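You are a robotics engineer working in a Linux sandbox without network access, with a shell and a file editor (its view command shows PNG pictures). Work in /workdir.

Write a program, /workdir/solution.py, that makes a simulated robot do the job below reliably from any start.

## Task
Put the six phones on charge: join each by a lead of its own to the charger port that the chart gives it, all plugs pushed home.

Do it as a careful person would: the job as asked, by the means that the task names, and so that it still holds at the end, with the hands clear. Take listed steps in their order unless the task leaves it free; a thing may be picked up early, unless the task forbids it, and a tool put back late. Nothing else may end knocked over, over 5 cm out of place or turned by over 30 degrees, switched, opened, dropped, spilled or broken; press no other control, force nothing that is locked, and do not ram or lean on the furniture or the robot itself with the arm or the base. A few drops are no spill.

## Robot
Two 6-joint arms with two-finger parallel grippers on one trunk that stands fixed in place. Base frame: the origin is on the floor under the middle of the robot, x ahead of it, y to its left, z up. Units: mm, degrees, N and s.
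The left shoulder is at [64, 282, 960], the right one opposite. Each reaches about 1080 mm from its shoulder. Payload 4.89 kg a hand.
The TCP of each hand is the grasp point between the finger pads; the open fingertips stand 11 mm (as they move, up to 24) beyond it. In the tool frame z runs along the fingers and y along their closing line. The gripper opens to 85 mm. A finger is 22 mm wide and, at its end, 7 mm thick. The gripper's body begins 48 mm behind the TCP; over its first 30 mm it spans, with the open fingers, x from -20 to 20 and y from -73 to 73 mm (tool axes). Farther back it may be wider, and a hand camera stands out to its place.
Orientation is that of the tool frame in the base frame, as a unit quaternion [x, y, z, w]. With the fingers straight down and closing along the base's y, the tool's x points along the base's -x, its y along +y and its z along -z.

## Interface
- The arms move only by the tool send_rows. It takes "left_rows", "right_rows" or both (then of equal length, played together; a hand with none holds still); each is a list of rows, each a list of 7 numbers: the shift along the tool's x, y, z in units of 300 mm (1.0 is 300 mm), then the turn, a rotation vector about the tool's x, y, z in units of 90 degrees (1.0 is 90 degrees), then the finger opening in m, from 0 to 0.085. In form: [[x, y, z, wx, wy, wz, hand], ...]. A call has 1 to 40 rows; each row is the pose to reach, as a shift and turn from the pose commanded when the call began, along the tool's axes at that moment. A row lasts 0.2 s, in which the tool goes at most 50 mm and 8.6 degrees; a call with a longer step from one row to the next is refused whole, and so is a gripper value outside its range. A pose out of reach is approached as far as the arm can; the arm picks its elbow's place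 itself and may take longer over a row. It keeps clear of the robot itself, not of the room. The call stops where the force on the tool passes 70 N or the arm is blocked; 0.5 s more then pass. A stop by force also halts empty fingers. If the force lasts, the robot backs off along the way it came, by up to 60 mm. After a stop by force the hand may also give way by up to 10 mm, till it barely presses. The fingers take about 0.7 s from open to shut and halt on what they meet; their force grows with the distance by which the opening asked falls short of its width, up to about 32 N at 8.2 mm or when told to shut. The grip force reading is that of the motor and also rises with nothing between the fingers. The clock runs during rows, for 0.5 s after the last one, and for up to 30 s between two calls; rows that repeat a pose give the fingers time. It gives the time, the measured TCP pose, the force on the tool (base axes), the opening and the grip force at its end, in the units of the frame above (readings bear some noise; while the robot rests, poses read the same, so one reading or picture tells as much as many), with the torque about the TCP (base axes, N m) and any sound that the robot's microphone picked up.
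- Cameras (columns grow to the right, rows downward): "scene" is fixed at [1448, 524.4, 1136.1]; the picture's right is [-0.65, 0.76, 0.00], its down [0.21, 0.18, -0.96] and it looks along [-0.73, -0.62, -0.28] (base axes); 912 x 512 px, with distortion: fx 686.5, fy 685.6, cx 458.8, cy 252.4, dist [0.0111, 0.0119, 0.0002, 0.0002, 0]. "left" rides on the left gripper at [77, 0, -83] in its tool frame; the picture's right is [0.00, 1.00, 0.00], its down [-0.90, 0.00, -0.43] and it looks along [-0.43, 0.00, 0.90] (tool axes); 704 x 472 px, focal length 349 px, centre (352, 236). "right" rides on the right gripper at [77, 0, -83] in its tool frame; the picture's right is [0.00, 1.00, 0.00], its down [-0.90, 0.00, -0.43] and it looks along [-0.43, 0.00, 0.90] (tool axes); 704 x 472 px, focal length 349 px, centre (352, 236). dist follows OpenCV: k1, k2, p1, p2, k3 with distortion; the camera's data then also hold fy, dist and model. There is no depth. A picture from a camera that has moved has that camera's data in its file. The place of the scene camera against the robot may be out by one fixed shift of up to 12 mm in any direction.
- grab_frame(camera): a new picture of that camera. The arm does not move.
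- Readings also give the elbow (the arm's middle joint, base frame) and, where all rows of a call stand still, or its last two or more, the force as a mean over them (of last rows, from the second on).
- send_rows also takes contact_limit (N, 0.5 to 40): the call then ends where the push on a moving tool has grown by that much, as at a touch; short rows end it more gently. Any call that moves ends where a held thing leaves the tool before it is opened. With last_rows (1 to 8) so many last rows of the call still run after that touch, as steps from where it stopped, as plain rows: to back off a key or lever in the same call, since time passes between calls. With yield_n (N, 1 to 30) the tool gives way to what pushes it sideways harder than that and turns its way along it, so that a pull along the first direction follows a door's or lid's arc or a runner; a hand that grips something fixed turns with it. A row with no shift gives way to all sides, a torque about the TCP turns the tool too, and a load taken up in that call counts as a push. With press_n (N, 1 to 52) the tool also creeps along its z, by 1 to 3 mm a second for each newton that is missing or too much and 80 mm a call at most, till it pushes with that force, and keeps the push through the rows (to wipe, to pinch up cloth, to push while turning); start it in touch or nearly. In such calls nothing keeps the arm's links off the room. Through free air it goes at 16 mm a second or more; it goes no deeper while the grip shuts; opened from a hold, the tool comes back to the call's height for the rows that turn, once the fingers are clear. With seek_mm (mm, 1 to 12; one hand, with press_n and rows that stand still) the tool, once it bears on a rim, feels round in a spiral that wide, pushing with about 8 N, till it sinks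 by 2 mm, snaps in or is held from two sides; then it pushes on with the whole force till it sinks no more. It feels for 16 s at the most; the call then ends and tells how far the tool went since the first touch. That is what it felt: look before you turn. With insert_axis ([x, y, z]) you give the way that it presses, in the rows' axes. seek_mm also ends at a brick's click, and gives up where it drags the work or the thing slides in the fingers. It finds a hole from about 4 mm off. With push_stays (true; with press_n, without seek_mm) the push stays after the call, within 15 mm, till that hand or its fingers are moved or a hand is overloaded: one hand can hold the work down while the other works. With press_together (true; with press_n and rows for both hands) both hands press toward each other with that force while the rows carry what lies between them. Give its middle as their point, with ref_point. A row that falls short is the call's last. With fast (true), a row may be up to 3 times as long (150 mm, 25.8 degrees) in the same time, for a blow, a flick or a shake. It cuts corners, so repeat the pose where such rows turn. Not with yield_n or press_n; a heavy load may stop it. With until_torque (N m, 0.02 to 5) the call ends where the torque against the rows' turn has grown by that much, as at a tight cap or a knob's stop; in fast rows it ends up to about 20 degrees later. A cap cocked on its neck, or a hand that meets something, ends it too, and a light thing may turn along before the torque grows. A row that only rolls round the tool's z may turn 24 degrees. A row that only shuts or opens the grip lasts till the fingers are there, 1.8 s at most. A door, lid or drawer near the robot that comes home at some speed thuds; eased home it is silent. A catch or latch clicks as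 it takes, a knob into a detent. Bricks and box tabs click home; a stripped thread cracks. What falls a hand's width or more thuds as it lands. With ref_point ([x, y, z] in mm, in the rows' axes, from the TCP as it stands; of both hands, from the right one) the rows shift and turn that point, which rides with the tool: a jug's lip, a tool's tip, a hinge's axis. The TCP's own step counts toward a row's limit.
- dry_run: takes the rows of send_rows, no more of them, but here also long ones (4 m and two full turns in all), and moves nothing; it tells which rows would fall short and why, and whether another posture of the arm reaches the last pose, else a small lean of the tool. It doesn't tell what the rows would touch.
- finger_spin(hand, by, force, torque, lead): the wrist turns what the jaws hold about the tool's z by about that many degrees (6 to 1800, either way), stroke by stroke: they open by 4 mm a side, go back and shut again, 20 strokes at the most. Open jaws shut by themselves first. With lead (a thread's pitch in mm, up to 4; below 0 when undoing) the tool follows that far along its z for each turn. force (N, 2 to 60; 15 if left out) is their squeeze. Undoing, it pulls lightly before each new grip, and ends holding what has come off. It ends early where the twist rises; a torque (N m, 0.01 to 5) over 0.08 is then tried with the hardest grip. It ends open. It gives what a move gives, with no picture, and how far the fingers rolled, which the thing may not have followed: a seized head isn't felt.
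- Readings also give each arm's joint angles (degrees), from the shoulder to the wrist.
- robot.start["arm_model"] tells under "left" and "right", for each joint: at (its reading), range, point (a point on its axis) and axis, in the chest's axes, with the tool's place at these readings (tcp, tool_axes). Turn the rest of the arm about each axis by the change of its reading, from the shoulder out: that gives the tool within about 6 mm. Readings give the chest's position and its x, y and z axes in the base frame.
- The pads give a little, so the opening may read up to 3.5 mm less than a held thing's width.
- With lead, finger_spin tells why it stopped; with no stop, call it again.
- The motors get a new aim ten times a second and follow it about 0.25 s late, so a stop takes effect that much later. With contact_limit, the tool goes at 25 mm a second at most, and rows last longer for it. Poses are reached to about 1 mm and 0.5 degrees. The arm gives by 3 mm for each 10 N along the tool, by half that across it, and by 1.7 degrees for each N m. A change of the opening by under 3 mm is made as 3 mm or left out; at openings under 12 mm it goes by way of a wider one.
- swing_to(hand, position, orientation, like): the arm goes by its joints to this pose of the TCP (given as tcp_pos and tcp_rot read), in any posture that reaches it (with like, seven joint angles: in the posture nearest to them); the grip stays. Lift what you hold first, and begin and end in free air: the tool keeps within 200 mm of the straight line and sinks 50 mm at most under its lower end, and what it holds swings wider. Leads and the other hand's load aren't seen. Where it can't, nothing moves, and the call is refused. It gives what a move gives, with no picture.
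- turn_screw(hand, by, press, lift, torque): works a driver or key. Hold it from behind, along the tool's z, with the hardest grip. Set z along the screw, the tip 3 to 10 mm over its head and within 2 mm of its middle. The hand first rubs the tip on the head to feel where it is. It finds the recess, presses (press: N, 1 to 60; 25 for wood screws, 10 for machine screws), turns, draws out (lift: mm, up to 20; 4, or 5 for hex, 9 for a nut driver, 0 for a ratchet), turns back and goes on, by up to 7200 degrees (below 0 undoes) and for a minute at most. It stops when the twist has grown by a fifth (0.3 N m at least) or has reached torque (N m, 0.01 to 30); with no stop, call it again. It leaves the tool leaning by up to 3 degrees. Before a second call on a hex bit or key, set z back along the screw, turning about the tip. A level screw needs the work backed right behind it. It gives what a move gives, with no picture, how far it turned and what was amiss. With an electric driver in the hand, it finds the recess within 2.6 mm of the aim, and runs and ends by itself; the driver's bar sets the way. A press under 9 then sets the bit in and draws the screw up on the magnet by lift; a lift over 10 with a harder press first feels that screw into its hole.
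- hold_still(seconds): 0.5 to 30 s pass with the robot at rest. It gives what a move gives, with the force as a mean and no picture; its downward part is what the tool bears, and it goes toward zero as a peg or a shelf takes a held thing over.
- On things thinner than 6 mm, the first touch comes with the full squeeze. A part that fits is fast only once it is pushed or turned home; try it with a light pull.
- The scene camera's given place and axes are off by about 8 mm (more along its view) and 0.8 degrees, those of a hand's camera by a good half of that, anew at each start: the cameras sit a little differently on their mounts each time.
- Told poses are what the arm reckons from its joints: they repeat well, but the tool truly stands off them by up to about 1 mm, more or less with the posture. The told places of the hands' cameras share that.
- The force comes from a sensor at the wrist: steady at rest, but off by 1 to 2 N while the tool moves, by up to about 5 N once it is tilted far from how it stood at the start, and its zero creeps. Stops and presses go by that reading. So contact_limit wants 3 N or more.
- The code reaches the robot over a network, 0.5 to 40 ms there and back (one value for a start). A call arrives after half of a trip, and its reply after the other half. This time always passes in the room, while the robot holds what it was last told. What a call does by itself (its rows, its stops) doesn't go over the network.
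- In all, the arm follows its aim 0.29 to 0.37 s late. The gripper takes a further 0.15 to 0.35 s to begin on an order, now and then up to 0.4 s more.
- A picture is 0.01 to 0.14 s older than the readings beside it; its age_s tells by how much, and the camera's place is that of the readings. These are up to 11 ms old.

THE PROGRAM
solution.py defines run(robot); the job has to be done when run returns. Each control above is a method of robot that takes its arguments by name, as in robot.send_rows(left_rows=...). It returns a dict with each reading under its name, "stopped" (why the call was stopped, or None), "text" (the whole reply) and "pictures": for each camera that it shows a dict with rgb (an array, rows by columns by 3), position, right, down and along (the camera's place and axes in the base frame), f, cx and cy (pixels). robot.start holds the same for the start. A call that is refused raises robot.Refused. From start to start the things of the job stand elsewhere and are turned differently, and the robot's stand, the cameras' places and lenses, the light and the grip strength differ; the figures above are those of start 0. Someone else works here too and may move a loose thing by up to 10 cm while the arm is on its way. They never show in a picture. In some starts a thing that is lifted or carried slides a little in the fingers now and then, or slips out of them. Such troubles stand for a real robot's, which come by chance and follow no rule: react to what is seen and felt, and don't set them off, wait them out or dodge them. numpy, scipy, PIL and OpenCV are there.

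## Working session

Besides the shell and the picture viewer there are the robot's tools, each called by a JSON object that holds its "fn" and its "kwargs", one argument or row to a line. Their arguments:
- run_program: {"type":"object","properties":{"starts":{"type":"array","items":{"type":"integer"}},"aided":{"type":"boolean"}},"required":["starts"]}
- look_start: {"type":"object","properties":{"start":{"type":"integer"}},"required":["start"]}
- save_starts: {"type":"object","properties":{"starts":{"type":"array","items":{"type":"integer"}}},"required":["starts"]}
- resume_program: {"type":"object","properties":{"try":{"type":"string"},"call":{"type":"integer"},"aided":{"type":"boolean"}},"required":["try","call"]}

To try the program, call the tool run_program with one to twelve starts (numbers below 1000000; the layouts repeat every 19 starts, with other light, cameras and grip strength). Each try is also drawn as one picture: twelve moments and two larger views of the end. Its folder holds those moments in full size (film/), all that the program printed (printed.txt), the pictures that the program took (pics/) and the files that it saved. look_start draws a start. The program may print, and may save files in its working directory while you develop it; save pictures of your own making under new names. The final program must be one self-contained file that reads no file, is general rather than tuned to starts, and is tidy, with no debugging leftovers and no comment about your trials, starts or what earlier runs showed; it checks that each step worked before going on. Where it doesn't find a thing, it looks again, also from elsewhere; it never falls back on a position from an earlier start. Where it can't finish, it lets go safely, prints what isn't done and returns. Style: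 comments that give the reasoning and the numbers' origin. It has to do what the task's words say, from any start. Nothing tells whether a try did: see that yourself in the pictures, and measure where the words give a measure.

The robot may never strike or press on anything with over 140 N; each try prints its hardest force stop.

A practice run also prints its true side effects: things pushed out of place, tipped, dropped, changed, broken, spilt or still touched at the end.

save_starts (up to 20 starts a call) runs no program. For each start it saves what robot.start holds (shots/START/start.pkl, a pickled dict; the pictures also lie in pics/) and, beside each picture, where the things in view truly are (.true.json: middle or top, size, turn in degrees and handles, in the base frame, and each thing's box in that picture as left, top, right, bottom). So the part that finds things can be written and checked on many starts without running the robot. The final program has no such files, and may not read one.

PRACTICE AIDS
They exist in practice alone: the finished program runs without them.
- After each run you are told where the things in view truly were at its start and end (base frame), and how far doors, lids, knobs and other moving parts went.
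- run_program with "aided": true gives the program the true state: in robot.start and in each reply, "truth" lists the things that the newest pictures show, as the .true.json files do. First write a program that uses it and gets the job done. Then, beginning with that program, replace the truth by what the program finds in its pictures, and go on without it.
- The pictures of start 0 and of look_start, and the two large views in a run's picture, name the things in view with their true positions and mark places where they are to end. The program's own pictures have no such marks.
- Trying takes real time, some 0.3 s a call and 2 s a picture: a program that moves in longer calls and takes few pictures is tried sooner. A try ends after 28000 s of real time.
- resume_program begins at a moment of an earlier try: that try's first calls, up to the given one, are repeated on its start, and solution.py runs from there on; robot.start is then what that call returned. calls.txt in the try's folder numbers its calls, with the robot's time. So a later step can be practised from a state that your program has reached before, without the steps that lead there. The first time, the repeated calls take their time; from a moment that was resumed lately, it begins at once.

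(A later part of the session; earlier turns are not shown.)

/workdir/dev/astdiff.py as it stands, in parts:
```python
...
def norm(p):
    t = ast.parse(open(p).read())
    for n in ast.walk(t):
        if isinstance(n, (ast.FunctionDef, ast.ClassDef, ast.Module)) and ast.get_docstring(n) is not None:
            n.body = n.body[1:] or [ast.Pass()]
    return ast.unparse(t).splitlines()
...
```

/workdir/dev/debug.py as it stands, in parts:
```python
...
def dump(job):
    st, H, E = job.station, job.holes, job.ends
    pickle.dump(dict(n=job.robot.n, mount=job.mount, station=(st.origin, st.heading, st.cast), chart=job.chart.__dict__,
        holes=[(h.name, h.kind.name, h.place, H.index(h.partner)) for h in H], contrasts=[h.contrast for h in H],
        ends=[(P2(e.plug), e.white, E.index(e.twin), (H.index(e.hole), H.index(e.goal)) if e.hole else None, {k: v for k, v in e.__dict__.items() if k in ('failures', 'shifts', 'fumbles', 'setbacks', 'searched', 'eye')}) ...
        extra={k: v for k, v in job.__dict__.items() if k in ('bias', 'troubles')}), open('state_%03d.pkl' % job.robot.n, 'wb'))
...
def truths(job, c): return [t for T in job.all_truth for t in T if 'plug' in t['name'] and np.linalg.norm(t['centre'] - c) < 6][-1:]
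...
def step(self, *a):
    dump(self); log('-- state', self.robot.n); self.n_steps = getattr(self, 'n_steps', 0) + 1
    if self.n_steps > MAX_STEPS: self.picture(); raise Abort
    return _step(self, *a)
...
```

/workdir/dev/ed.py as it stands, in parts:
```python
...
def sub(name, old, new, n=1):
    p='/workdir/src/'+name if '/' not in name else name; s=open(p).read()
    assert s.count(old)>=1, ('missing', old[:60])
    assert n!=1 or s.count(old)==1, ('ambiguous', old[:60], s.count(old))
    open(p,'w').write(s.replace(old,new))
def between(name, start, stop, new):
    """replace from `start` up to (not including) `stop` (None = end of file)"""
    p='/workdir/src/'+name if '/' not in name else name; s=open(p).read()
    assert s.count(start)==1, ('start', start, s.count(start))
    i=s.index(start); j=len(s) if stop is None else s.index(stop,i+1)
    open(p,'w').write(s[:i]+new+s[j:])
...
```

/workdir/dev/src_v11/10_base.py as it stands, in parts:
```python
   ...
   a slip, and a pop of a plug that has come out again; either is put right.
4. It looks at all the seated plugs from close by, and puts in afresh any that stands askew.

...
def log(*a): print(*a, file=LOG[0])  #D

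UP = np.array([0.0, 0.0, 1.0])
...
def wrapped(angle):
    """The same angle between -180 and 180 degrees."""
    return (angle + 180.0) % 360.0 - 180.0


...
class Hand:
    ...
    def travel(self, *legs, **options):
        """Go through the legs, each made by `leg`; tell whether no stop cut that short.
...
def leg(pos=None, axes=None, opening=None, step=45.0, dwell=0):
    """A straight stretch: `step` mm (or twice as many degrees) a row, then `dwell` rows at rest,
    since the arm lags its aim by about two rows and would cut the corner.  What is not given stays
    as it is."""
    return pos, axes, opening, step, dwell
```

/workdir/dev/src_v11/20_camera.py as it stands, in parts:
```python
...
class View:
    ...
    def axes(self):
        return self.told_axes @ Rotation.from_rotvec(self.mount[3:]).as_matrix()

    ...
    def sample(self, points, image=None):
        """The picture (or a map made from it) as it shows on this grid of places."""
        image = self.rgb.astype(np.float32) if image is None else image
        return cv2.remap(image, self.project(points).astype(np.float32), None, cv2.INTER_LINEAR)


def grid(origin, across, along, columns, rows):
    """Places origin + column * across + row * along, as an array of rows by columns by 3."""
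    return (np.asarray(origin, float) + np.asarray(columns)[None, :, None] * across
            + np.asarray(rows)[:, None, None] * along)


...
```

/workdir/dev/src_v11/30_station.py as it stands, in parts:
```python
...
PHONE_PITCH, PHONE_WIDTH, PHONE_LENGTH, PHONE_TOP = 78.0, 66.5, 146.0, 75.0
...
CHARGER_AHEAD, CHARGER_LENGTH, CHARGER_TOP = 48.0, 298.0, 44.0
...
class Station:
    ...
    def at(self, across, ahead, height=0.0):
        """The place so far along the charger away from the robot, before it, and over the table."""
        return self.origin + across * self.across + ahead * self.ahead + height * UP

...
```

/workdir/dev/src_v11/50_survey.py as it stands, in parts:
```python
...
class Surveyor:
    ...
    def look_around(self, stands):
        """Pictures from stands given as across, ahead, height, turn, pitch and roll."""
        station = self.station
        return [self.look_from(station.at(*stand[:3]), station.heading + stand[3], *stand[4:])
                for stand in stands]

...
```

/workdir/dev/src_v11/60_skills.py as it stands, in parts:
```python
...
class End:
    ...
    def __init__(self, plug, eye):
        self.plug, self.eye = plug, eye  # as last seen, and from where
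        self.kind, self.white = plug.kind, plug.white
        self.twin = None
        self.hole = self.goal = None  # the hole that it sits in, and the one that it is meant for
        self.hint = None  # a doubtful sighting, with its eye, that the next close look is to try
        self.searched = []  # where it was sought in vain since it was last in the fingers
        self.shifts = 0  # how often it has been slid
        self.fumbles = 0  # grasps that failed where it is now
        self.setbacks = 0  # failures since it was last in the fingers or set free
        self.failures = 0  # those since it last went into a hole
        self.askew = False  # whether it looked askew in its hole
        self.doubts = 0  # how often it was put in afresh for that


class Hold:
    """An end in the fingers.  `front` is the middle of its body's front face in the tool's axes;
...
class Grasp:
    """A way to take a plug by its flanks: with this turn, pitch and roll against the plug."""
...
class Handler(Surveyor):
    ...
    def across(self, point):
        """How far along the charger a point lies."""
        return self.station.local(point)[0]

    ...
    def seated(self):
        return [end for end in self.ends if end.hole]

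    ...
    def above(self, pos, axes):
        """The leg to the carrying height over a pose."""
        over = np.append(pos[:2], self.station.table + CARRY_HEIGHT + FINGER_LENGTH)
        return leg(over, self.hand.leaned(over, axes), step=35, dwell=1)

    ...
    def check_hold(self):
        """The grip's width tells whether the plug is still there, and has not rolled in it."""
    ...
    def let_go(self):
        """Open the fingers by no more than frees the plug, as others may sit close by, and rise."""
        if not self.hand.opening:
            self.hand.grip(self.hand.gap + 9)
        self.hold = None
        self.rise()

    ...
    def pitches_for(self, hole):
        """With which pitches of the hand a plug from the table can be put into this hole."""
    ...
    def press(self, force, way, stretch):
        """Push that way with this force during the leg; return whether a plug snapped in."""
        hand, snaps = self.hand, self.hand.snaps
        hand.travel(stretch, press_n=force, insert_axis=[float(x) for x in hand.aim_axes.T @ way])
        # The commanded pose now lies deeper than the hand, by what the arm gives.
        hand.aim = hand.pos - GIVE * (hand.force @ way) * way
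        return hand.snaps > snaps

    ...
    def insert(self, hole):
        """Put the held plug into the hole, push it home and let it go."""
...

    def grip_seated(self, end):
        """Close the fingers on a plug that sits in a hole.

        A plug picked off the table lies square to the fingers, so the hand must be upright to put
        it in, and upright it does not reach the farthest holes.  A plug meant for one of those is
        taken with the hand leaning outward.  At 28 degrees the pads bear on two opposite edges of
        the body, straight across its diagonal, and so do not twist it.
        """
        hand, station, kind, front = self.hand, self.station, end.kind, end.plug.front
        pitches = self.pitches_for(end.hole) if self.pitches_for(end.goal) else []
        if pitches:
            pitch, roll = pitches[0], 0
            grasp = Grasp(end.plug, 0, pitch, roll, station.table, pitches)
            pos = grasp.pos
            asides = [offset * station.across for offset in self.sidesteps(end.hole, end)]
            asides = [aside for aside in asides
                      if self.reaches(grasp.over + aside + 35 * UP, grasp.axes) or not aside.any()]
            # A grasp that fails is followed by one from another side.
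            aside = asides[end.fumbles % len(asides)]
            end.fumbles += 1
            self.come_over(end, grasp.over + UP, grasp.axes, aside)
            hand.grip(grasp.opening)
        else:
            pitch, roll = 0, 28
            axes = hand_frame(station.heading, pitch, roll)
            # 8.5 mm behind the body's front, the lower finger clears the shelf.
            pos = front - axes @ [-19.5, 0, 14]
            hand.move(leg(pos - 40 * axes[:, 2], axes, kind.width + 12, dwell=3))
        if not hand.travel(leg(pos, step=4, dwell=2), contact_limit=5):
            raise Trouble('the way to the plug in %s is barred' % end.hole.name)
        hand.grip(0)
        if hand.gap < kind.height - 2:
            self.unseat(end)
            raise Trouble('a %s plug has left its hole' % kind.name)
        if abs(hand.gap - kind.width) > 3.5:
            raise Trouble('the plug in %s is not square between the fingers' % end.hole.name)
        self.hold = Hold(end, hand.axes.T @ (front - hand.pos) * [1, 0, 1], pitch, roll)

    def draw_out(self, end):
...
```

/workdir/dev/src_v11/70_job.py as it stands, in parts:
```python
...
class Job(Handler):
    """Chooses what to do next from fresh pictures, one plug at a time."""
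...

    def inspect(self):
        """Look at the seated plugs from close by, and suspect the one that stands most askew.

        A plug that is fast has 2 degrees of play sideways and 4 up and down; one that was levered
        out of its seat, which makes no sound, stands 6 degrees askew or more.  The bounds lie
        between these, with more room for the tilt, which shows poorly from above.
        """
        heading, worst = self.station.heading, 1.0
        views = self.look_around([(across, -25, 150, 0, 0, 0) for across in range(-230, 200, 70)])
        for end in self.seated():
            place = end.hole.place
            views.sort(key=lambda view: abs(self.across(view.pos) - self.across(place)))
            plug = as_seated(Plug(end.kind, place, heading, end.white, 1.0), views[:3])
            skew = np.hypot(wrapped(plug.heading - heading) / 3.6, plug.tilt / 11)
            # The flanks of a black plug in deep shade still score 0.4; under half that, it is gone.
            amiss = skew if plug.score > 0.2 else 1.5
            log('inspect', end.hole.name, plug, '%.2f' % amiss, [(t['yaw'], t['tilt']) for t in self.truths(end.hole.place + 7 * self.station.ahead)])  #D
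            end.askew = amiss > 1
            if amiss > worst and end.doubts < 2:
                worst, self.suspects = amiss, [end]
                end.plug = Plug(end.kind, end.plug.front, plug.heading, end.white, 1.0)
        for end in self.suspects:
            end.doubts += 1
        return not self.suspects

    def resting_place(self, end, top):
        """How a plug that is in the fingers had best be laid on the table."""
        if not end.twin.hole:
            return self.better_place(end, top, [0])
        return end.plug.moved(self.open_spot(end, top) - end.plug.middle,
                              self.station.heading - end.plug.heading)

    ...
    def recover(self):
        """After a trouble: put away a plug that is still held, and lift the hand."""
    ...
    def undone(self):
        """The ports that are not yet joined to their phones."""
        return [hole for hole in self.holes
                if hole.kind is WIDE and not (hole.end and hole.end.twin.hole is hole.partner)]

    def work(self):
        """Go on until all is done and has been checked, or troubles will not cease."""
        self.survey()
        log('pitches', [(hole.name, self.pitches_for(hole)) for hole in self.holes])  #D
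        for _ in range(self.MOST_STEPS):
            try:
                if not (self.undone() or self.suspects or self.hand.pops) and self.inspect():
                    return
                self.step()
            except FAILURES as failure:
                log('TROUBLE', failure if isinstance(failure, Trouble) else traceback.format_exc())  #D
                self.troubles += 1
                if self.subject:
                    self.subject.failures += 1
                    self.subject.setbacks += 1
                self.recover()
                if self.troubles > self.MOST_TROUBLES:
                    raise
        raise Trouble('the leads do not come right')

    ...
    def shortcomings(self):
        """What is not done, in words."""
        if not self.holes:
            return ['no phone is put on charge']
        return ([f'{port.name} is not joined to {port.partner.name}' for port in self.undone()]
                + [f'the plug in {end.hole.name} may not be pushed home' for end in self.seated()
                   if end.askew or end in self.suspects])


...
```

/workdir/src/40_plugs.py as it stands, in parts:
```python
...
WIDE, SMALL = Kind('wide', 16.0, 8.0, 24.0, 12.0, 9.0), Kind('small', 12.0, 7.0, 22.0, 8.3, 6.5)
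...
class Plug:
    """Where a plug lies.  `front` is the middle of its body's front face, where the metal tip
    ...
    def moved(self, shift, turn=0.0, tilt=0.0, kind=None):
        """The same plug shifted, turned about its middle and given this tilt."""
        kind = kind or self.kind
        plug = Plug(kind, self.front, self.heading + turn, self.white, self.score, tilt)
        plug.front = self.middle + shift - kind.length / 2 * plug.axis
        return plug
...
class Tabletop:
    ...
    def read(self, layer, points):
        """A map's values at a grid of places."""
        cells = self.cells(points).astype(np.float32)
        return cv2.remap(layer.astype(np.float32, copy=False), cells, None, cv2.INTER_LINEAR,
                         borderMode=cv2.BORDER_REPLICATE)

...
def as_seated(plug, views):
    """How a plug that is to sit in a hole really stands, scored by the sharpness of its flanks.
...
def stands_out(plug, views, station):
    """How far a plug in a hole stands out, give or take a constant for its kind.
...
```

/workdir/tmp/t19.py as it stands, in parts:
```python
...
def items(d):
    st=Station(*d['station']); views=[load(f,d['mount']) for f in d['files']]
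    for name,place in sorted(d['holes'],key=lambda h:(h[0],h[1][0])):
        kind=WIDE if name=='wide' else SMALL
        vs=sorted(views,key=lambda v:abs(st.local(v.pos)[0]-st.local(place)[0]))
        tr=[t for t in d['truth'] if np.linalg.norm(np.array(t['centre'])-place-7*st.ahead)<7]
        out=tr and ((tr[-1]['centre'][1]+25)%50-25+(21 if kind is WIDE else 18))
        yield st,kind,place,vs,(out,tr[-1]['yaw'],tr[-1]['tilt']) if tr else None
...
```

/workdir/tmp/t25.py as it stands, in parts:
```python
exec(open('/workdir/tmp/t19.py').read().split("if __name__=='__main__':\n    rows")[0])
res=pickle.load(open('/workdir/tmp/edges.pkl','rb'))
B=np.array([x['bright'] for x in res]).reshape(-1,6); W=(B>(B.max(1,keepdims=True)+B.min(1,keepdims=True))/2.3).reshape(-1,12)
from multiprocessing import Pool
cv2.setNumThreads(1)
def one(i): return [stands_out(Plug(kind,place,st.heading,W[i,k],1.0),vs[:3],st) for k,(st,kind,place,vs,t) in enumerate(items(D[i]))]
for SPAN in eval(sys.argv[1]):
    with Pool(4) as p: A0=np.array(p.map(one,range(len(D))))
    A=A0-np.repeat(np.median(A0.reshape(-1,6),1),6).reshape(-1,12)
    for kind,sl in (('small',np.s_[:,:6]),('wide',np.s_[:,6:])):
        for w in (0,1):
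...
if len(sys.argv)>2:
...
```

```bash
cd /workdir; grep -n "def tints" -A14 src/*.py; python - <<'E'
import sys
sys.path.insert(0,'/workdir/dev')
from ed import *
print(open('/workdir/dev/ed.py').read())
E
cat tmp/t19.py | head -40
```

```text
src/20_camera.py:58:def tints(rgb):
src/20_camera.py-59-    """Log brightness, blueness and greenness.  Shade changes only the first of them."""
src/20_camera.py-60-    red, green, blue = np.moveaxis(np.log(np.asarray(rgb, np.float32) + 6.0), -1, 0)
src/20_camera.py-61-    return np.stack([(red + green + blue) / 3, blue - red, green - (red + blue) / 2], -1)
src/20_camera.py-62-
src/20_camera.py-63-
src/20_camera.py-64-def calibrate(views, mount):
src/20_camera.py-65-    """Correct `mount` in place, and return the places of the features that it was fitted to.
src/20_camera.py-66-
src/20_camera.py-67-    The camera sits several mm off its told place, but a plug must meet its port within 1 mm.
src/20_camera.py-68-    Two sight lines to the same feature must cross; with the hand turned differently between the
src/20_camera.py-69-    pictures, that is true for only one shift and turn of the camera on its mount.
src/20_camera.py-70-    """
src/20_camera.py-71-    # The low contrast threshold lets the grain of the wood count too.
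src/20_camera.py-72-    sift = cv2.SIFT_create(1500, 3, 0.012, 10, 1.6, True)
"""tiny edit helpers"""
def sub(name, old, new, n=1):
    p='/workdir/src/'+name if '/' not in name else name; s=open(p).read()
    assert s.count(old)>=1, ('missing', old[:60])
    assert n!=1 or s.count(old)==1, ('ambiguous', old[:60], s.count(old))
    open(p,'w').write(s.replace(old,new))
def between(name, start, stop, new):
    """replace from `start` up to (not including) `stop` (None = end of file)"""
    p='/workdir/src/'+name if '/' not in name else name; s=open(p).read()
    assert s.count(start)==1, ('start', start, s.count(start))
    i=s.index(start); j=len(s) if stop is None else s.index(stop,i+1)
    open(p,'w').write(s[:i]+new+s[j:])
B,C,S,H,P,V,K,J='10_base.py 20_camera.py 30_station.py 35_chart.py 40_plugs.py 50_survey.py 60_skills.py 70_job.py'.split()

"""rectified crops of seated plugs"""
exec(open('/workdir/tmp/t6.py').read().split("if __name__")[0])
D=pickle.load(open('/workdir/tmp/insp.pkl','rb'))
def items(d):
    st=Station(*d['station']); views=[load(f,d['mount']) for f in d['files']]
    for name,place in sorted(d['holes'],key=lambda h:(h[0],h[1][0])):
        kind=WIDE if name=='wide' else SMALL
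        vs=sorted(views,key=lambda v:abs(st.local(v.pos)[0]-st.local(place)[0]))
        tr=[t for t in d['truth'] if np.linalg.norm(np.array(t['centre'])-place-7*st.ahead)<7]
        out=tr and ((tr[-1]['centre'][1]+25)%50-25+(21 if kind is WIDE else 18))
        yield st,kind,place,vs,(out,tr[-1]['yaw'],tr[-1]['tilt']) if tr else None
if __name__=='__main__':
    rows=[]
    for i in map(int,sys.argv[1:]):
        row=[]
        for st,kind,place,vs,t in items(D[i]):
            g=grid(place+kind.height/2*UP,st.across,st.ahead,np.arange(-14,14,.25),np.arange(40,-20,-.25))
            im=np.ascontiguousarray(vs[0].sample(g).clip(0,255).astype(np.uint8))
            for b in (0,kind.length): cv2.line(im,(0,int((40-b)*4)),(12,int((40-b)*4)),(255,0,0),1)
            row.append(im)
        rows.append(np.hstack(row)); print(D[i]['run'])
    save('m.png',np.vstack(rows))
```

```bash
cd /workdir; python - <<'E'
import sys
sys.path.insert(0,'/workdir/dev')
from ed import *
between(P,'def stands_out(',None,'''def stands_out(plug, views, station):
    """How far a plug in a hole stands out, give or take a constant for its kind.

    The camera's place is only good to 1 mm, so the ends of the body are measured against an edge
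    right beside it: the top one of the charger's face, or the lower one of the phone's end.
    """
    kind, shifts = plug.kind, np.arange(-4, 6, 0.1)
    flank, foot = kind.width / 2, (1 - kind.height / 2) * UP
    columns = np.arange(-22, 22.1, 0.5)
    edge = np.append(plug.front[:2], station.table + (43.5 if kind is WIDE else 66.0))

    def steps(view, image, origin, inner, outer):
        """By how much the image changes over 1 mm, in most of the columns between these two
        distances from the axis, so that a cable across them does not count."""
        chosen = columns[(abs(columns) >= inner) & (abs(columns) <= outer)]
        behind, before = (
            view.sample(grid(origin, station.across, station.ahead, chosen, shifts + side), image)
            for side in (-0.5, 0.5))
        return np.median(before - behind, 1)

    def peak(strength):
        near = abs(shifts - shifts[strength.argmax()]) < 1.5
        return np.average(shifts, weights=near * (strength - 0.8 * strength.max()).clip(1e-9))

    body = beside = 0
    for view in views:
        rgb = view.rgb.astype(np.float32)
        # White is brighter than its background in every colour, and black is darker.
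        own = np.log(rgb.min(2) + 10) if plug.white else -np.log(rgb.max(2) + 10)
        body += (steps(view, own, plug.front + kind.height / 2 * UP, 0, flank - 2)
                 - steps(view, own, plug.at(kind.length) + foot, 3.5, flank - 2))
        # Colour counts for more than brightness, so that the edges of shadows do not mislead.
        hues = np.sqrt(rgb) - 0.7 * np.sqrt(rgb).mean(2, keepdims=True)
        beside += np.linalg.norm(steps(view, hues, edge, flank + 4, 22), axis=1)
    return peak(body) - peak(beside)
''')
E
grep -n "CHARGER_TOP\s*[,=]\|SOCKET_HEIGHT\s*[,=]\|PORT_HEIGHT" src/*.py | head; sed -n 1,30p src/30_station.py; sh dev/build.sh; python tmp/t25.py "[1]" x
```

```text
src/30_station.py:7:SOCKET_SIZE, SOCKET_HEIGHT = (9.6, 3.8), 70.0
src/30_station.py:8:PORT_PITCH, PORT_SIZE, PORT_HEIGHT = 48.0, (13.4, 5.6), 27.0
src/30_station.py:9:CHARGER_AHEAD, CHARGER_LENGTH, CHARGER_TOP = 48.0, 298.0, 44.0
src/50_survey.py:80:        guesses = [station.at(offset, 0, PORT_HEIGHT) for offset in offsets]
src/50_survey.py:90:        self.station = Station(middle - PORT_HEIGHT * UP, heading_of(run) + 90)
src/50_survey.py:159:                      station.at((slot - 2.5) * PORT_PITCH, 0, PORT_HEIGHT - AXIS_DROP))

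# -------------------------------------------------------------------------------- the station

# The furniture, measured with the calibrated camera.  Heights count from the table top, and
# "ahead" from the line of the phones' front ends toward the leads.
PHONE_PITCH, PHONE_WIDTH, PHONE_LENGTH, PHONE_TOP = 78.0, 66.5, 146.0, 75.0
SOCKET_SIZE, SOCKET_HEIGHT = (9.6, 3.8), 70.0
PORT_PITCH, PORT_SIZE, PORT_HEIGHT = 48.0, (13.4, 5.6), 27.0
CHARGER_AHEAD, CHARGER_LENGTH, CHARGER_TOP = 48.0, 298.0, 44.0
AXIS_DROP = 0.9  # a seated plug bears no load this far under the middle of the dark opening
USUAL_TABLE = 740.0  # a work table's height: for the first rough look, until it is measured


def unlikeness(tint, other):
    """How far tints differ from another in colour, whatever their brightness."""
    return np.hypot(*np.moveaxis(tint[..., 1:] - other[1:], -1, 0))


def wood_tint(tint):
    """The commonest tint among these pixels: that of the table, which fills most of them."""
    tint = tint.reshape(-1, 3)
    wood = np.median(tint, 0)
    for reach in (0.3, 0.15, 0.1):
        near = unlikeness(tint, wood) < reach
        wood = np.median(tint[near], 0) if near.any() else wood
    return wood


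def find_rack(view, table):
    """Middle of the phones' front line and the heading in which their sockets face, or None.
1 small b rel [-9.7 -6.  -1.5  2.5  7.9  8.7  9.6  9.6 10.  10.1 10.7] abs [ 4.8 15.5 22.1]
1 small w rel [-13.4  -9.9  -6.4  -2.3   1.3   3.1   3.5   3.8   4.    4.5  67.4] abs [ 5.4  9.7 14.5]
1 wide b rel [-6.4 -5.4 -3.9 -2.2 -1.  -0.5 -0.4 -0.2  0.2  4.4  4.6] abs [-4.5 -1.6  1.2]
1 wide w rel [-0.4  0.2  0.8  1.9  3.2  3.8  4.2  4.9  9.5 10.1 29.1] abs [1.  2.5 4.5]
start190    0.1b  -0.1w_  0.4w_ -0.2b_  0.1w_ -0.1b_  0.0w_ -0.4b  -0.4b_  0.4b.  0.2w. -0.0w_
start193    0.2b  -0.7w_ -0.2w_  1.0b* -0.7w_  0.5b_  0.3w_ -0.2b  -0.2b_ -0.3b.  0.5w.  0.2w_
start193    0.2b  -0.8w_ -0.2w_  0.8b* -0.5w_  0.4b_  0.2w_ -0.3b  -0.3b_ -0.2b.  0.3w_  0.2w_
start198    0.2b  -0.4w_ -0.2w_  0.4b_ -0.4w_  0.5b_  0.0w_ -0.1b  -0.2b_  0.5b.  0.1w. -0.0w_
start202    0.1b  -0.2w_  0.0w_  0.0b_ -0.0w_ -0.5b_  0.3w_ -0.1b  -0.3b_ -0.1b_  1.0w*  0.1w_
start206    0.1b  -0.8w_ -0.1w_  0.3b_ -0.5w_  0.6b_  0.3w_ -0.1b  -0.1b_ -0.2b_  0.2w_  0.1w_
start207   -0.2b  -0.1w_  0.2b_  0.5b_ -0.3w_  0.1w_  0.2w_ -0.3b  -0.2b_  0.3w_ -0.2b.  0.2w.
start210    0.1b  -0.2w_  0.3w_ -0.1b_ -0.2w_  0.2b_  0.2w_ -0.3b  -0.5b_ -0.1b.  0.2w.  0.1w.
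start211    0.2b  -0.5w_ -0.2w_  1.1b* -0.2w_  0.7b*  0.2w_ -0.2b  -0.3b_ -0.3b_  0.2w.  0.3w_
start212    0.0b  -0.0w_  0.1w_ -0.9b_ -0.1w_  0.1b_  0.3w_ -0.1b  -0.3b_ -0.2b_  0.4w.  0.1w_
start213   -0.4b   6.7w* -0.2w_  0.2b_ -0.5w_  0.2b_  0.2w_ -0.2b  -0.2b_ -0.2b_  0.2w_  0.2w_
start214   -0.2b  -0.1w_  0.3w_  0.5b_ -0.1w_  0.1b_  0.1w_ -0.2b  -0.1b_ -0.2b_  0.1w.  0.1w_
start215    0.2b  -0.3w_ -0.2w_  0.9b* -0.2w_  0.6b_  0.2w_ -0.2b  -0.1b_ -0.4b_  0.1w_  0.2w.
start218   -0.2b  -0.1w_  0.1w_  0.6b_ -0.3w_  0.7b*  0.1w_ -0.1b  -0.1b_ -0.1b_  0.2w.  0.1w_
start219    0.1b  -1.3w_ -0.1w_  0.3b_ -1.2w_  0.4b_  0.1w. -0.5b  -0.1b. -0.5b_  0.3w.  0.2w.
start219    0.4b  -1.0w_ -0.4w_  0.8b* -0.6w_  1.0b* -0.0w. -0.6b   0.0b. -0.6b_  0.2w.  0.0w.
start219    0.5b  -1.1w_ -0.5w_  0.7b* -0.5w_  0.8b*  0.1w. -0.5b  -0.1b. -0.6b_  0.1w_  0.1w.
start220   -0.0b  -0.4w_  0.0w_  0.0b_ -0.2w_  0.7b*  0.2w_ -0.0b  -0.2b_ -0.4b_  0.2w.  0.0w_
start221    0.4b  -0.7w_ -0.4w_  0.8b* -0.6w_  0.8b*  0.3w_ -0.3b  -0.4b_ -0.2b_  0.2w.  0.2w.
start223    0.2b  -0.7w_ -0.2w_  0.6b_ -0.8w_  0.5b_  0.2w_ -0.2b  -0.2b_ -0.2b_  0.3w.  0.2w_
start224   -0.6b  -0.1w_  0.4w_  0.7b* -0.1w_  0.1b_  0.2w_ -0.2b  -0.4b_ -0.2b_  0.3w_  0.2w_
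start224   -0.8b  -0.0w_  0.3w_  0.5b_  0.0w_ -0.1b_  0.2w_ -0.1b  -0.3b_ -0.3b_  0.2w_  0.1w_
start16     0.2b  -0.3w_ -0.2w_  0.2b_ -0.4w_  0.8b*  0.3w_ -0.3b  -0.2b_ -0.4b_  0.3w_  0.2w_
start5      0.0b  -0.2w_  0.2w_ -1.0b_ -0.0w_  0.5b_  0.2w_ -0.1b  -0.2b_ -0.1b_  0.2w_  0.1w_
start5      0.1b  -0.1w_  0.5w_ -0.4b_ -0.1w_  0.4b_  0.2w_ -0.1b  -0.4b_ -0.2b_  0.3w_  0.1w_
start5      0.1b  -0.1w_  0.4w_  0.2b_ -0.1w_ -0.5b_  0.1w_ -0.1b  -0.4b_ -0.1b_  0.2w_  0.1w_
start8      0.0b  -0.6w_ -0.0w_  0.8b* -0.7w_  0.3b_  0.3w_ -0.3b  -0.3b_ -0.3b.  2.9w*  0.3w_
start8      0.1b  -0.6w_ -0.1w_  0.6b_ -0.2w_  0.3b_  0.3w_ -0.2b  -0.2b_ -0.2b.  0.3w_  0.2w_
start236    0.3b  -0.4w_ -0.1w_  0.1b_ -0.3w_  0.7b*  0.4w_ -0.1b  -0.4b_ -0.4b_  0.4w.  0.1w_
start238   -0.0b  -0.3w_  0.0w_  0.4b_ -0.3w_  0.5b_  0.2w_ -0.2b  -0.3b_ -0.1b_  0.3w.  0.1w_
start245    0.3b  -0.3w_ -0.0b_  0.4b_ -0.1w_  0.0w_  0.1w_ -0.2b  -0.2b_  0.1w_ -0.1b_  0.2w_
start247    0.2b  -0.5w_ -0.2w_  0.8b* -0.4w_  0.9b*  0.2w_ -0.3b  -0.2b_ -0.2b_  0.2w.  0.2w_
start3000   0.6b  -0.6w   0.1b   0.8b* -0.2w  -0.1w   0.3w  -0.2b  -0.3b   0.3w  -0.3b   0.2w 
start3001   0.2b  -0.3w  -0.1w   0.2b  -0.5w   0.1b   0.1w  -0.2b  -0.3b  -0.1b   0.4w   0.1w 
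start3002  -0.3b  -0.5w   0.1w   0.4b  -0.1w   0.4b   0.3w  -0.3b  -0.2b  -0.4b   0.2w   0.9w*
start3003   0.1b  -0.5w  -0.1w   0.2b  -0.4w   0.2b   0.2w  -0.1b  -0.1b  -0.2b   0.3w   0.1w 
start3004   0.1b  -0.2w  -0.1w   1.0b* -0.3w   0.8b*  0.3w  -0.1b  -0.3b  -0.3b   0.2w   0.1w 
start3005   0.2b  -0.3w  -0.2w   0.4b  -0.4w   0.5b   0.1w  -0.3b  -0.1b  -0.1b   0.1w   0.1w 
start3006   0.0b  -0.0w   0.3w  -0.0b  -0.2w   0.4b   0.2w  -0.1b  -0.3b  -0.2b   0.2w   0.1w 
start3007  -0.1b  -0.4w   0.1w   0.2b  -0.4w   0.1b   0.2w  -0.0b  -0.2b  -0.2b   0.2w   0.0w 
start3008   0.4b  -0.7w  -0.4w   1.0b* -0.6w   0.7b*  0.3w  -0.2b  -0.3b  -0.2b   0.3w   0.2w 
start3009   0.4b  -0.3w  -0.2w   0.6b  -0.4w   0.2b   0.2w  -0.3b  -0.4b  -0.2b   0.4w   0.2w 
start3010   0.3b  -0.6w   0.0w   0.4b  -0.6w  -0.0b   0.2w  -0.4b  -0.3b  -0.2b   0.3w   0.2w 
start3011  -0.4b  -0.3w   0.3w   0.6b  -0.4w   0.6b   0.3w  -0.4b  -0.2b  -0.1b   0.3w   0.1w 
```

```bash
cd /workdir; python - <<'E'
import sys
sys.path.insert(0,'/workdir/dev')
from ed import *
sub(P,"station.table + (43.5 if kind is WIDE else 66.0))","station.table + (CHARGER_TOP - 0.5 if kind is WIDE else PHONE_BOTTOM))")
sub(P,"    edge = np.append(plug.front[:2], station.table + (CHARGER_TOP - 0.5 if kind is WIDE else PHONE_BOTTOM))",
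"    edge = station.table + (CHARGER_TOP - 0.5 if kind is WIDE else PHONE_BOTTOM)\n    edge = np.append(plug.front[:2], edge)")
sub(S,"PHONE_PITCH, PHONE_WIDTH, PHONE_LENGTH, PHONE_TOP = 78.0, 66.5, 146.0, 75.0",
"PHONE_PITCH, PHONE_WIDTH, PHONE_LENGTH, PHONE_BOTTOM, PHONE_TOP = 78.0, 66.5, 146.0, 66.0, 75.0")
sub(K,"""        self.askew = False  # whether it looked askew in its hole
        self.doubts = 0  # how often it was put in afresh for that
""","""        self.askew = self.short = False  # whether it looked askew in its hole, or not deep enough
        self.doubts = self.pushes = 0  # how often it was put in afresh, or pushed again, for that
""")
sub(K,'''    def grip_seated(self, end):
        """Close the fingers on a plug that sits in a hole.
''','''    def grip_seated(self, end, out=0.0):
        """Close the fingers on a plug that sits in a hole, and may stand so far `out` of it.
''')
sub(K,"""        hand, station, kind, front = self.hand, self.station, end.kind, end.plug.front
        pitches = self.pitches_for(end.hole) if""","""        hand, station, kind = self.hand, self.station, end.kind
        plug = end.plug.moved(out * station.ahead)
        pitches = self.pitches_for(end.hole) if""")
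sub(K,"grasp = Grasp(end.plug, 0, pitch, roll, station.table, pitches)","grasp = Grasp(plug, 0, pitch, roll, station.table, pitches)")
sub(K,"pos = front - axes @ [-19.5, 0, 14]","pos = plug.front - axes @ [-19.5, 0, 14]")
sub(K,"self.hold = Hold(end, hand.axes.T @ (front - hand.pos) * [1, 0, 1], pitch, roll)\n",
'''self.hold = Hold(end, hand.axes.T @ (plug.front - hand.pos) * [1, 0, 1], pitch, roll)

    def push_home(self, end):
        """Give a plug that has crept out of its seat the same push that first put it there."""
        hand = self.hand
        self.grip_seated(end, 2)
        before = hand.pos  #D
        self.press(22, -self.station.ahead, leg(dwell=9))
        log('PUSHED', end.hole.name, hand.pos - before, hand.force)  #D
        hand.travel(leg(hand.pos, step=4, dwell=1))
        self.check_hold()
        end.pushes += 1
        self.let_go()
''')
between(J,'    def inspect(self):','    def resting_place(','''    def suspect_askew(self, sights):
        """Suspect the seated plug that stands most askew in its pictures; tell whether one does.

        A plug that is fast has 2 degrees of play sideways and 4 up and down; one that was levered
        out of its seat, which makes no sound, stands 6 degrees askew or more.  The bounds lie
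        between these, with more room for the tilt, which shows poorly from above.
        """
        worst = 1.0
        for end, (ideal, views) in sights.items():
            plug = as_seated(ideal, views)
            skew = np.hypot(wrapped(plug.heading - ideal.heading) / 3.6, plug.tilt / 11)
            # The flanks of a black plug in deep shade still score 0.4; under half that, it is gone.
            amiss = skew if plug.score > 0.2 else 1.5
            log('inspect', end.hole.name, plug, '%.2f' % amiss, [(t['yaw'], t['tilt']) for t in self.truths(end.hole.place + 7 * self.station.ahead)])  #D
            end.askew = amiss > 1
            if amiss > worst and end.doubts < 2:
                worst, self.suspects = amiss, [end]
                end.plug = Plug(end.kind, end.plug.front, plug.heading, end.white, 1.0)
        for end in self.suspects:
            end.doubts += 1
        return bool(self.suspects)

    def push_short(self, sights):
        """Push home the plugs that stand out farther than their like; tell whether any was pushed.

        A plug can also creep straight out by 1 to 3 mm without a sound.  Those that are home
        measure up to 0.5 mm more than the median at the charger, and 1.1 mm at the phones.
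        """
        outs = {end: stands_out(*sight, self.station) for end, sight in sights.items()}
        for end in outs:
            usual = np.median([outs[other] for other in outs if other.kind is end.kind])
            log('stands out', end.hole.name, '%.2f' % (outs[end] - usual))  #D
            # If it looks the same after two firm pushes, it is the picture that misleads.
            end.short = outs[end] - usual > (0.7 if end.kind is WIDE else 1.2) and end.pushes < 2
        short = [end for end in outs if end.short and end.failures < 4]
        for end in short:
            self.subject = end
            self.push_home(end)
        return bool(short)

    def inspect(self):
        """Look at the seated plugs from close by, and see to those that are not home; tell whether
        nothing is left to do."""
        views = self.look_around([(across, -25, 150, 0, 0, 0) for across in range(-230, 200, 70)])
        sights = {}
        for end in self.seated():
            place = end.hole.place
            views.sort(key=lambda view: abs(self.across(view.pos) - self.across(place)))
            sights[end] = Plug(end.kind, place, self.station.heading, end.white, 1.0), views[:3]
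        return not (self.suspect_askew(sights) or self.push_short(sights))

''')
sub(J,"""                if not (self.undone() or self.suspects or self.hand.pops) and self.inspect():
                    return
                self.step()
""","""                if self.undone() or self.suspects or self.hand.pops:
                    self.step()
                elif self.inspect():
                    return
""")
sub(J,"if end.askew or end in self.suspects])","if end.askew or end.short or end in self.suspects])")
sub(B,"4. It looks at all the seated plugs from close by, and puts in afresh any that stands askew.",
"4. It looks at all the seated plugs from close by, puts in afresh any that stands askew, and pushes\n   home any that stands out.")
E
cat dev/debug.py; cat dev/build.sh; ls runs | tail -20; ls runs/041_start245 | head -50
```

```text
class Counting:
    def __init__(self, robot): self.r, self.n, self.start, self.Refused = robot, 0, robot.start, robot.Refused
    def __getattr__(self, name):
        def call(**kw):
            self.n += 1
            return getattr(self.r, name)(**kw)
        return call
def P2(p): return p and (p.kind.name, p.front, p.heading, p.white, p.score, p.tilt)
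def P1(t): return t and Plug(WIDE if t[0] == 'wide' else SMALL, *t[1:])
def dump(job):
    st, H, E = job.station, job.holes, job.ends
    pickle.dump(dict(n=job.robot.n, mount=job.mount, station=(st.origin, st.heading, st.cast), chart=job.chart.__dict__,
        holes=[(h.name, h.kind.name, h.place, H.index(h.partner)) for h in H], contrasts=[h.contrast for h in H],
        ends=[(P2(e.plug), e.white, E.index(e.twin), (H.index(e.hole), H.index(e.goal)) if e.hole else None, {k: v for k, v in e.__dict__.items() if k in ('failures', 'shifts', 'fumbles', 'setbacks', 'searched', 'eye')}) for e in E],
        extra={k: v for k, v in job.__dict__.items() if k in ('bias', 'troubles')}), open('state_%03d.pkl' % job.robot.n, 'wb'))
def restore(job, path):
    D = pickle.load(open(path, 'rb')); job.mount[:] = D['mount']; job.station = Station(*D['station'][:2]); job.station.cast = D['station'][2]
    job.chart = Chart.__new__(Chart); job.chart.__dict__ = D['chart']; job.__dict__.update(D['extra'])
    H = job.holes = [Hole(name, WIDE if kind == 'wide' else SMALL, place) for name, kind, place, _ in D['holes']]
    for h, d, c in zip(H, D['holes'], D.get('contrasts', [0.3] * 12)): h.partner, h.contrast = H[d[3]], c
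    E = job.ends = [End(P1(d[0]), np.array([785, 100, 1110.])) for d in D['ends']]
    for e, d in zip(E, D['ends']):
        e.white, e.twin = d[1], E[d[2]]
        if isinstance(d[4], dict): e.__dict__.update(d[4])
        if d[3] is not None: e.hole, e.goal = (H[d[3]],) * 2 if isinstance(d[3], int) else (H[d[3][0]], H[d[3][1]]); e.hole.end = e
    job.robot.n = D['n']; job.survey = lambda: None
def peek(job, tag=''):
    job.picture(); hand, hold = job.hand, job.hold
    if hold:
        c = hand.pos + hand.axes @ hold.front + (hold.kind.length - hold.kind.tip_length) / 2 * job.station.ahead
        for t in job.truth:
            if t['name'].startswith(hold.kind.name) and np.linalg.norm(t['centre'] - c) < 14: log('   in hand', tag, t['centre'] - c, (t['yaw'] - 90) % 360, t['tilt'], t['foot_top_z'])
def truths(job, c): return [t for T in job.all_truth for t in T if 'plug' in t['name'] and np.linalg.norm(t['centre'] - c) < 6][-1:]
Job.truths = truths
class Abort(Exception): pass
_step, _picture, _recover = Job.step, Surveyor.picture, Job.recover
def step(self, *a):
    dump(self); log('-- state', self.robot.n); self.n_steps = getattr(self, 'n_steps', 0) + 1
    if self.n_steps > MAX_STEPS: self.picture(); raise Abort
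    return _step(self, *a)
def recover(self):
    self.n_troubles = getattr(self, 'n_troubles', 0) + 1
    if self.n_troubles > MAX_TROUBLES: self.picture(); raise Abort
    return _recover(self)
def picture(self):
    view = _picture(self)
    self.all_truth = getattr(self, 'all_truth', [])[-7:] + [self.truth]
    if self.truth: pickle.dump((self.robot.n, self.truth), open('truth.pkl', 'ab'))
    return view
Job.step, Job.recover, Job.peek, Surveyor.picture = step, recover, peek, picture
MAX_TROUBLES, MAX_STEPS = 18, 60
def begin(robot):
    LOG[0] = open('log.txt', 'w', buffering=1)
    resumed = robot.start['clock'] > 0
    if 'arm_model' not in robot.start: robot.start['arm_model'] = {s: dict(point=[[60, y, 0]]) for s, y in (('left', 420), ('right', -420))}
    job = Job(Counting(robot))
    if resumed: restore(job, '/workdir/' + open('/workdir/dev/resume.txt').read().strip())
    return job
def run(robot):
    job = begin(robot)
    for stage in (job.work, job.withdraw):
        try: stage()
        except FAILURES as trouble: print('Stopped:', trouble)
        except Abort: print('ABORT')
    job.picture()
    print('Not done:', job.shortcomings(), 'troubles', job.troubles, job.hand.pops)
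cd /workdir
if [ "$1" = final ]; then cat src/*.py | grep -v '#D$' > solution.py; else cat src/*.py dev/debug.py $1 > solution.py; fi
python -m py_compile solution.py
039_start17
039_start5
039_start8
040_start16
041_start236
041_start238
041_start245
041_start247
042_start3000
042_start3001
042_start3002
042_start3003
042_start3004
042_start3005
042_start3006
042_start3007
042_start3008
042_start3009
042_start3010
042_start3011
calls.txt
film
film.png
log.txt
pics
printed.txt
solution.py
state_021.pkl
state_044.pkl
state_067.pkl
state_090.pkl
state_105.pkl
state_132.pkl
state_147.pkl
state_162.pkl
state_192.pkl
state_221.pkl
state_239.pkl
state_262.pkl
state_285.pkl
state_308.pkl
state_331.pkl
state_351.pkl
state_374.pkl
truth.pkl
```

```bash
cd /workdir; cat > tmp/force.py <<'E'
_push_short = Job.push_short
def push_short(self, sights):
    if not getattr(self, 'forced', 0):
        self.forced = 1
        outs = {end: stands_out(*sight, self.station) for end, sight in sights.items()}
        log('first outs', [(e.hole.name, round(float(o), 1)) for e, o in outs.items()])
        dump(self); log('-- state', self.robot.n)
        for end in self.seated():
            self.subject = end
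            try: self.push_home(end)
            except Trouble as t: log('PUSH TROUBLE', end.hole and end.hole.name, t); self.recover()
        return True
    return _push_short(self, sights)
Job.push_short = push_short
E
sh dev/build.sh tmp/force.py
```

```text
(no output)
```

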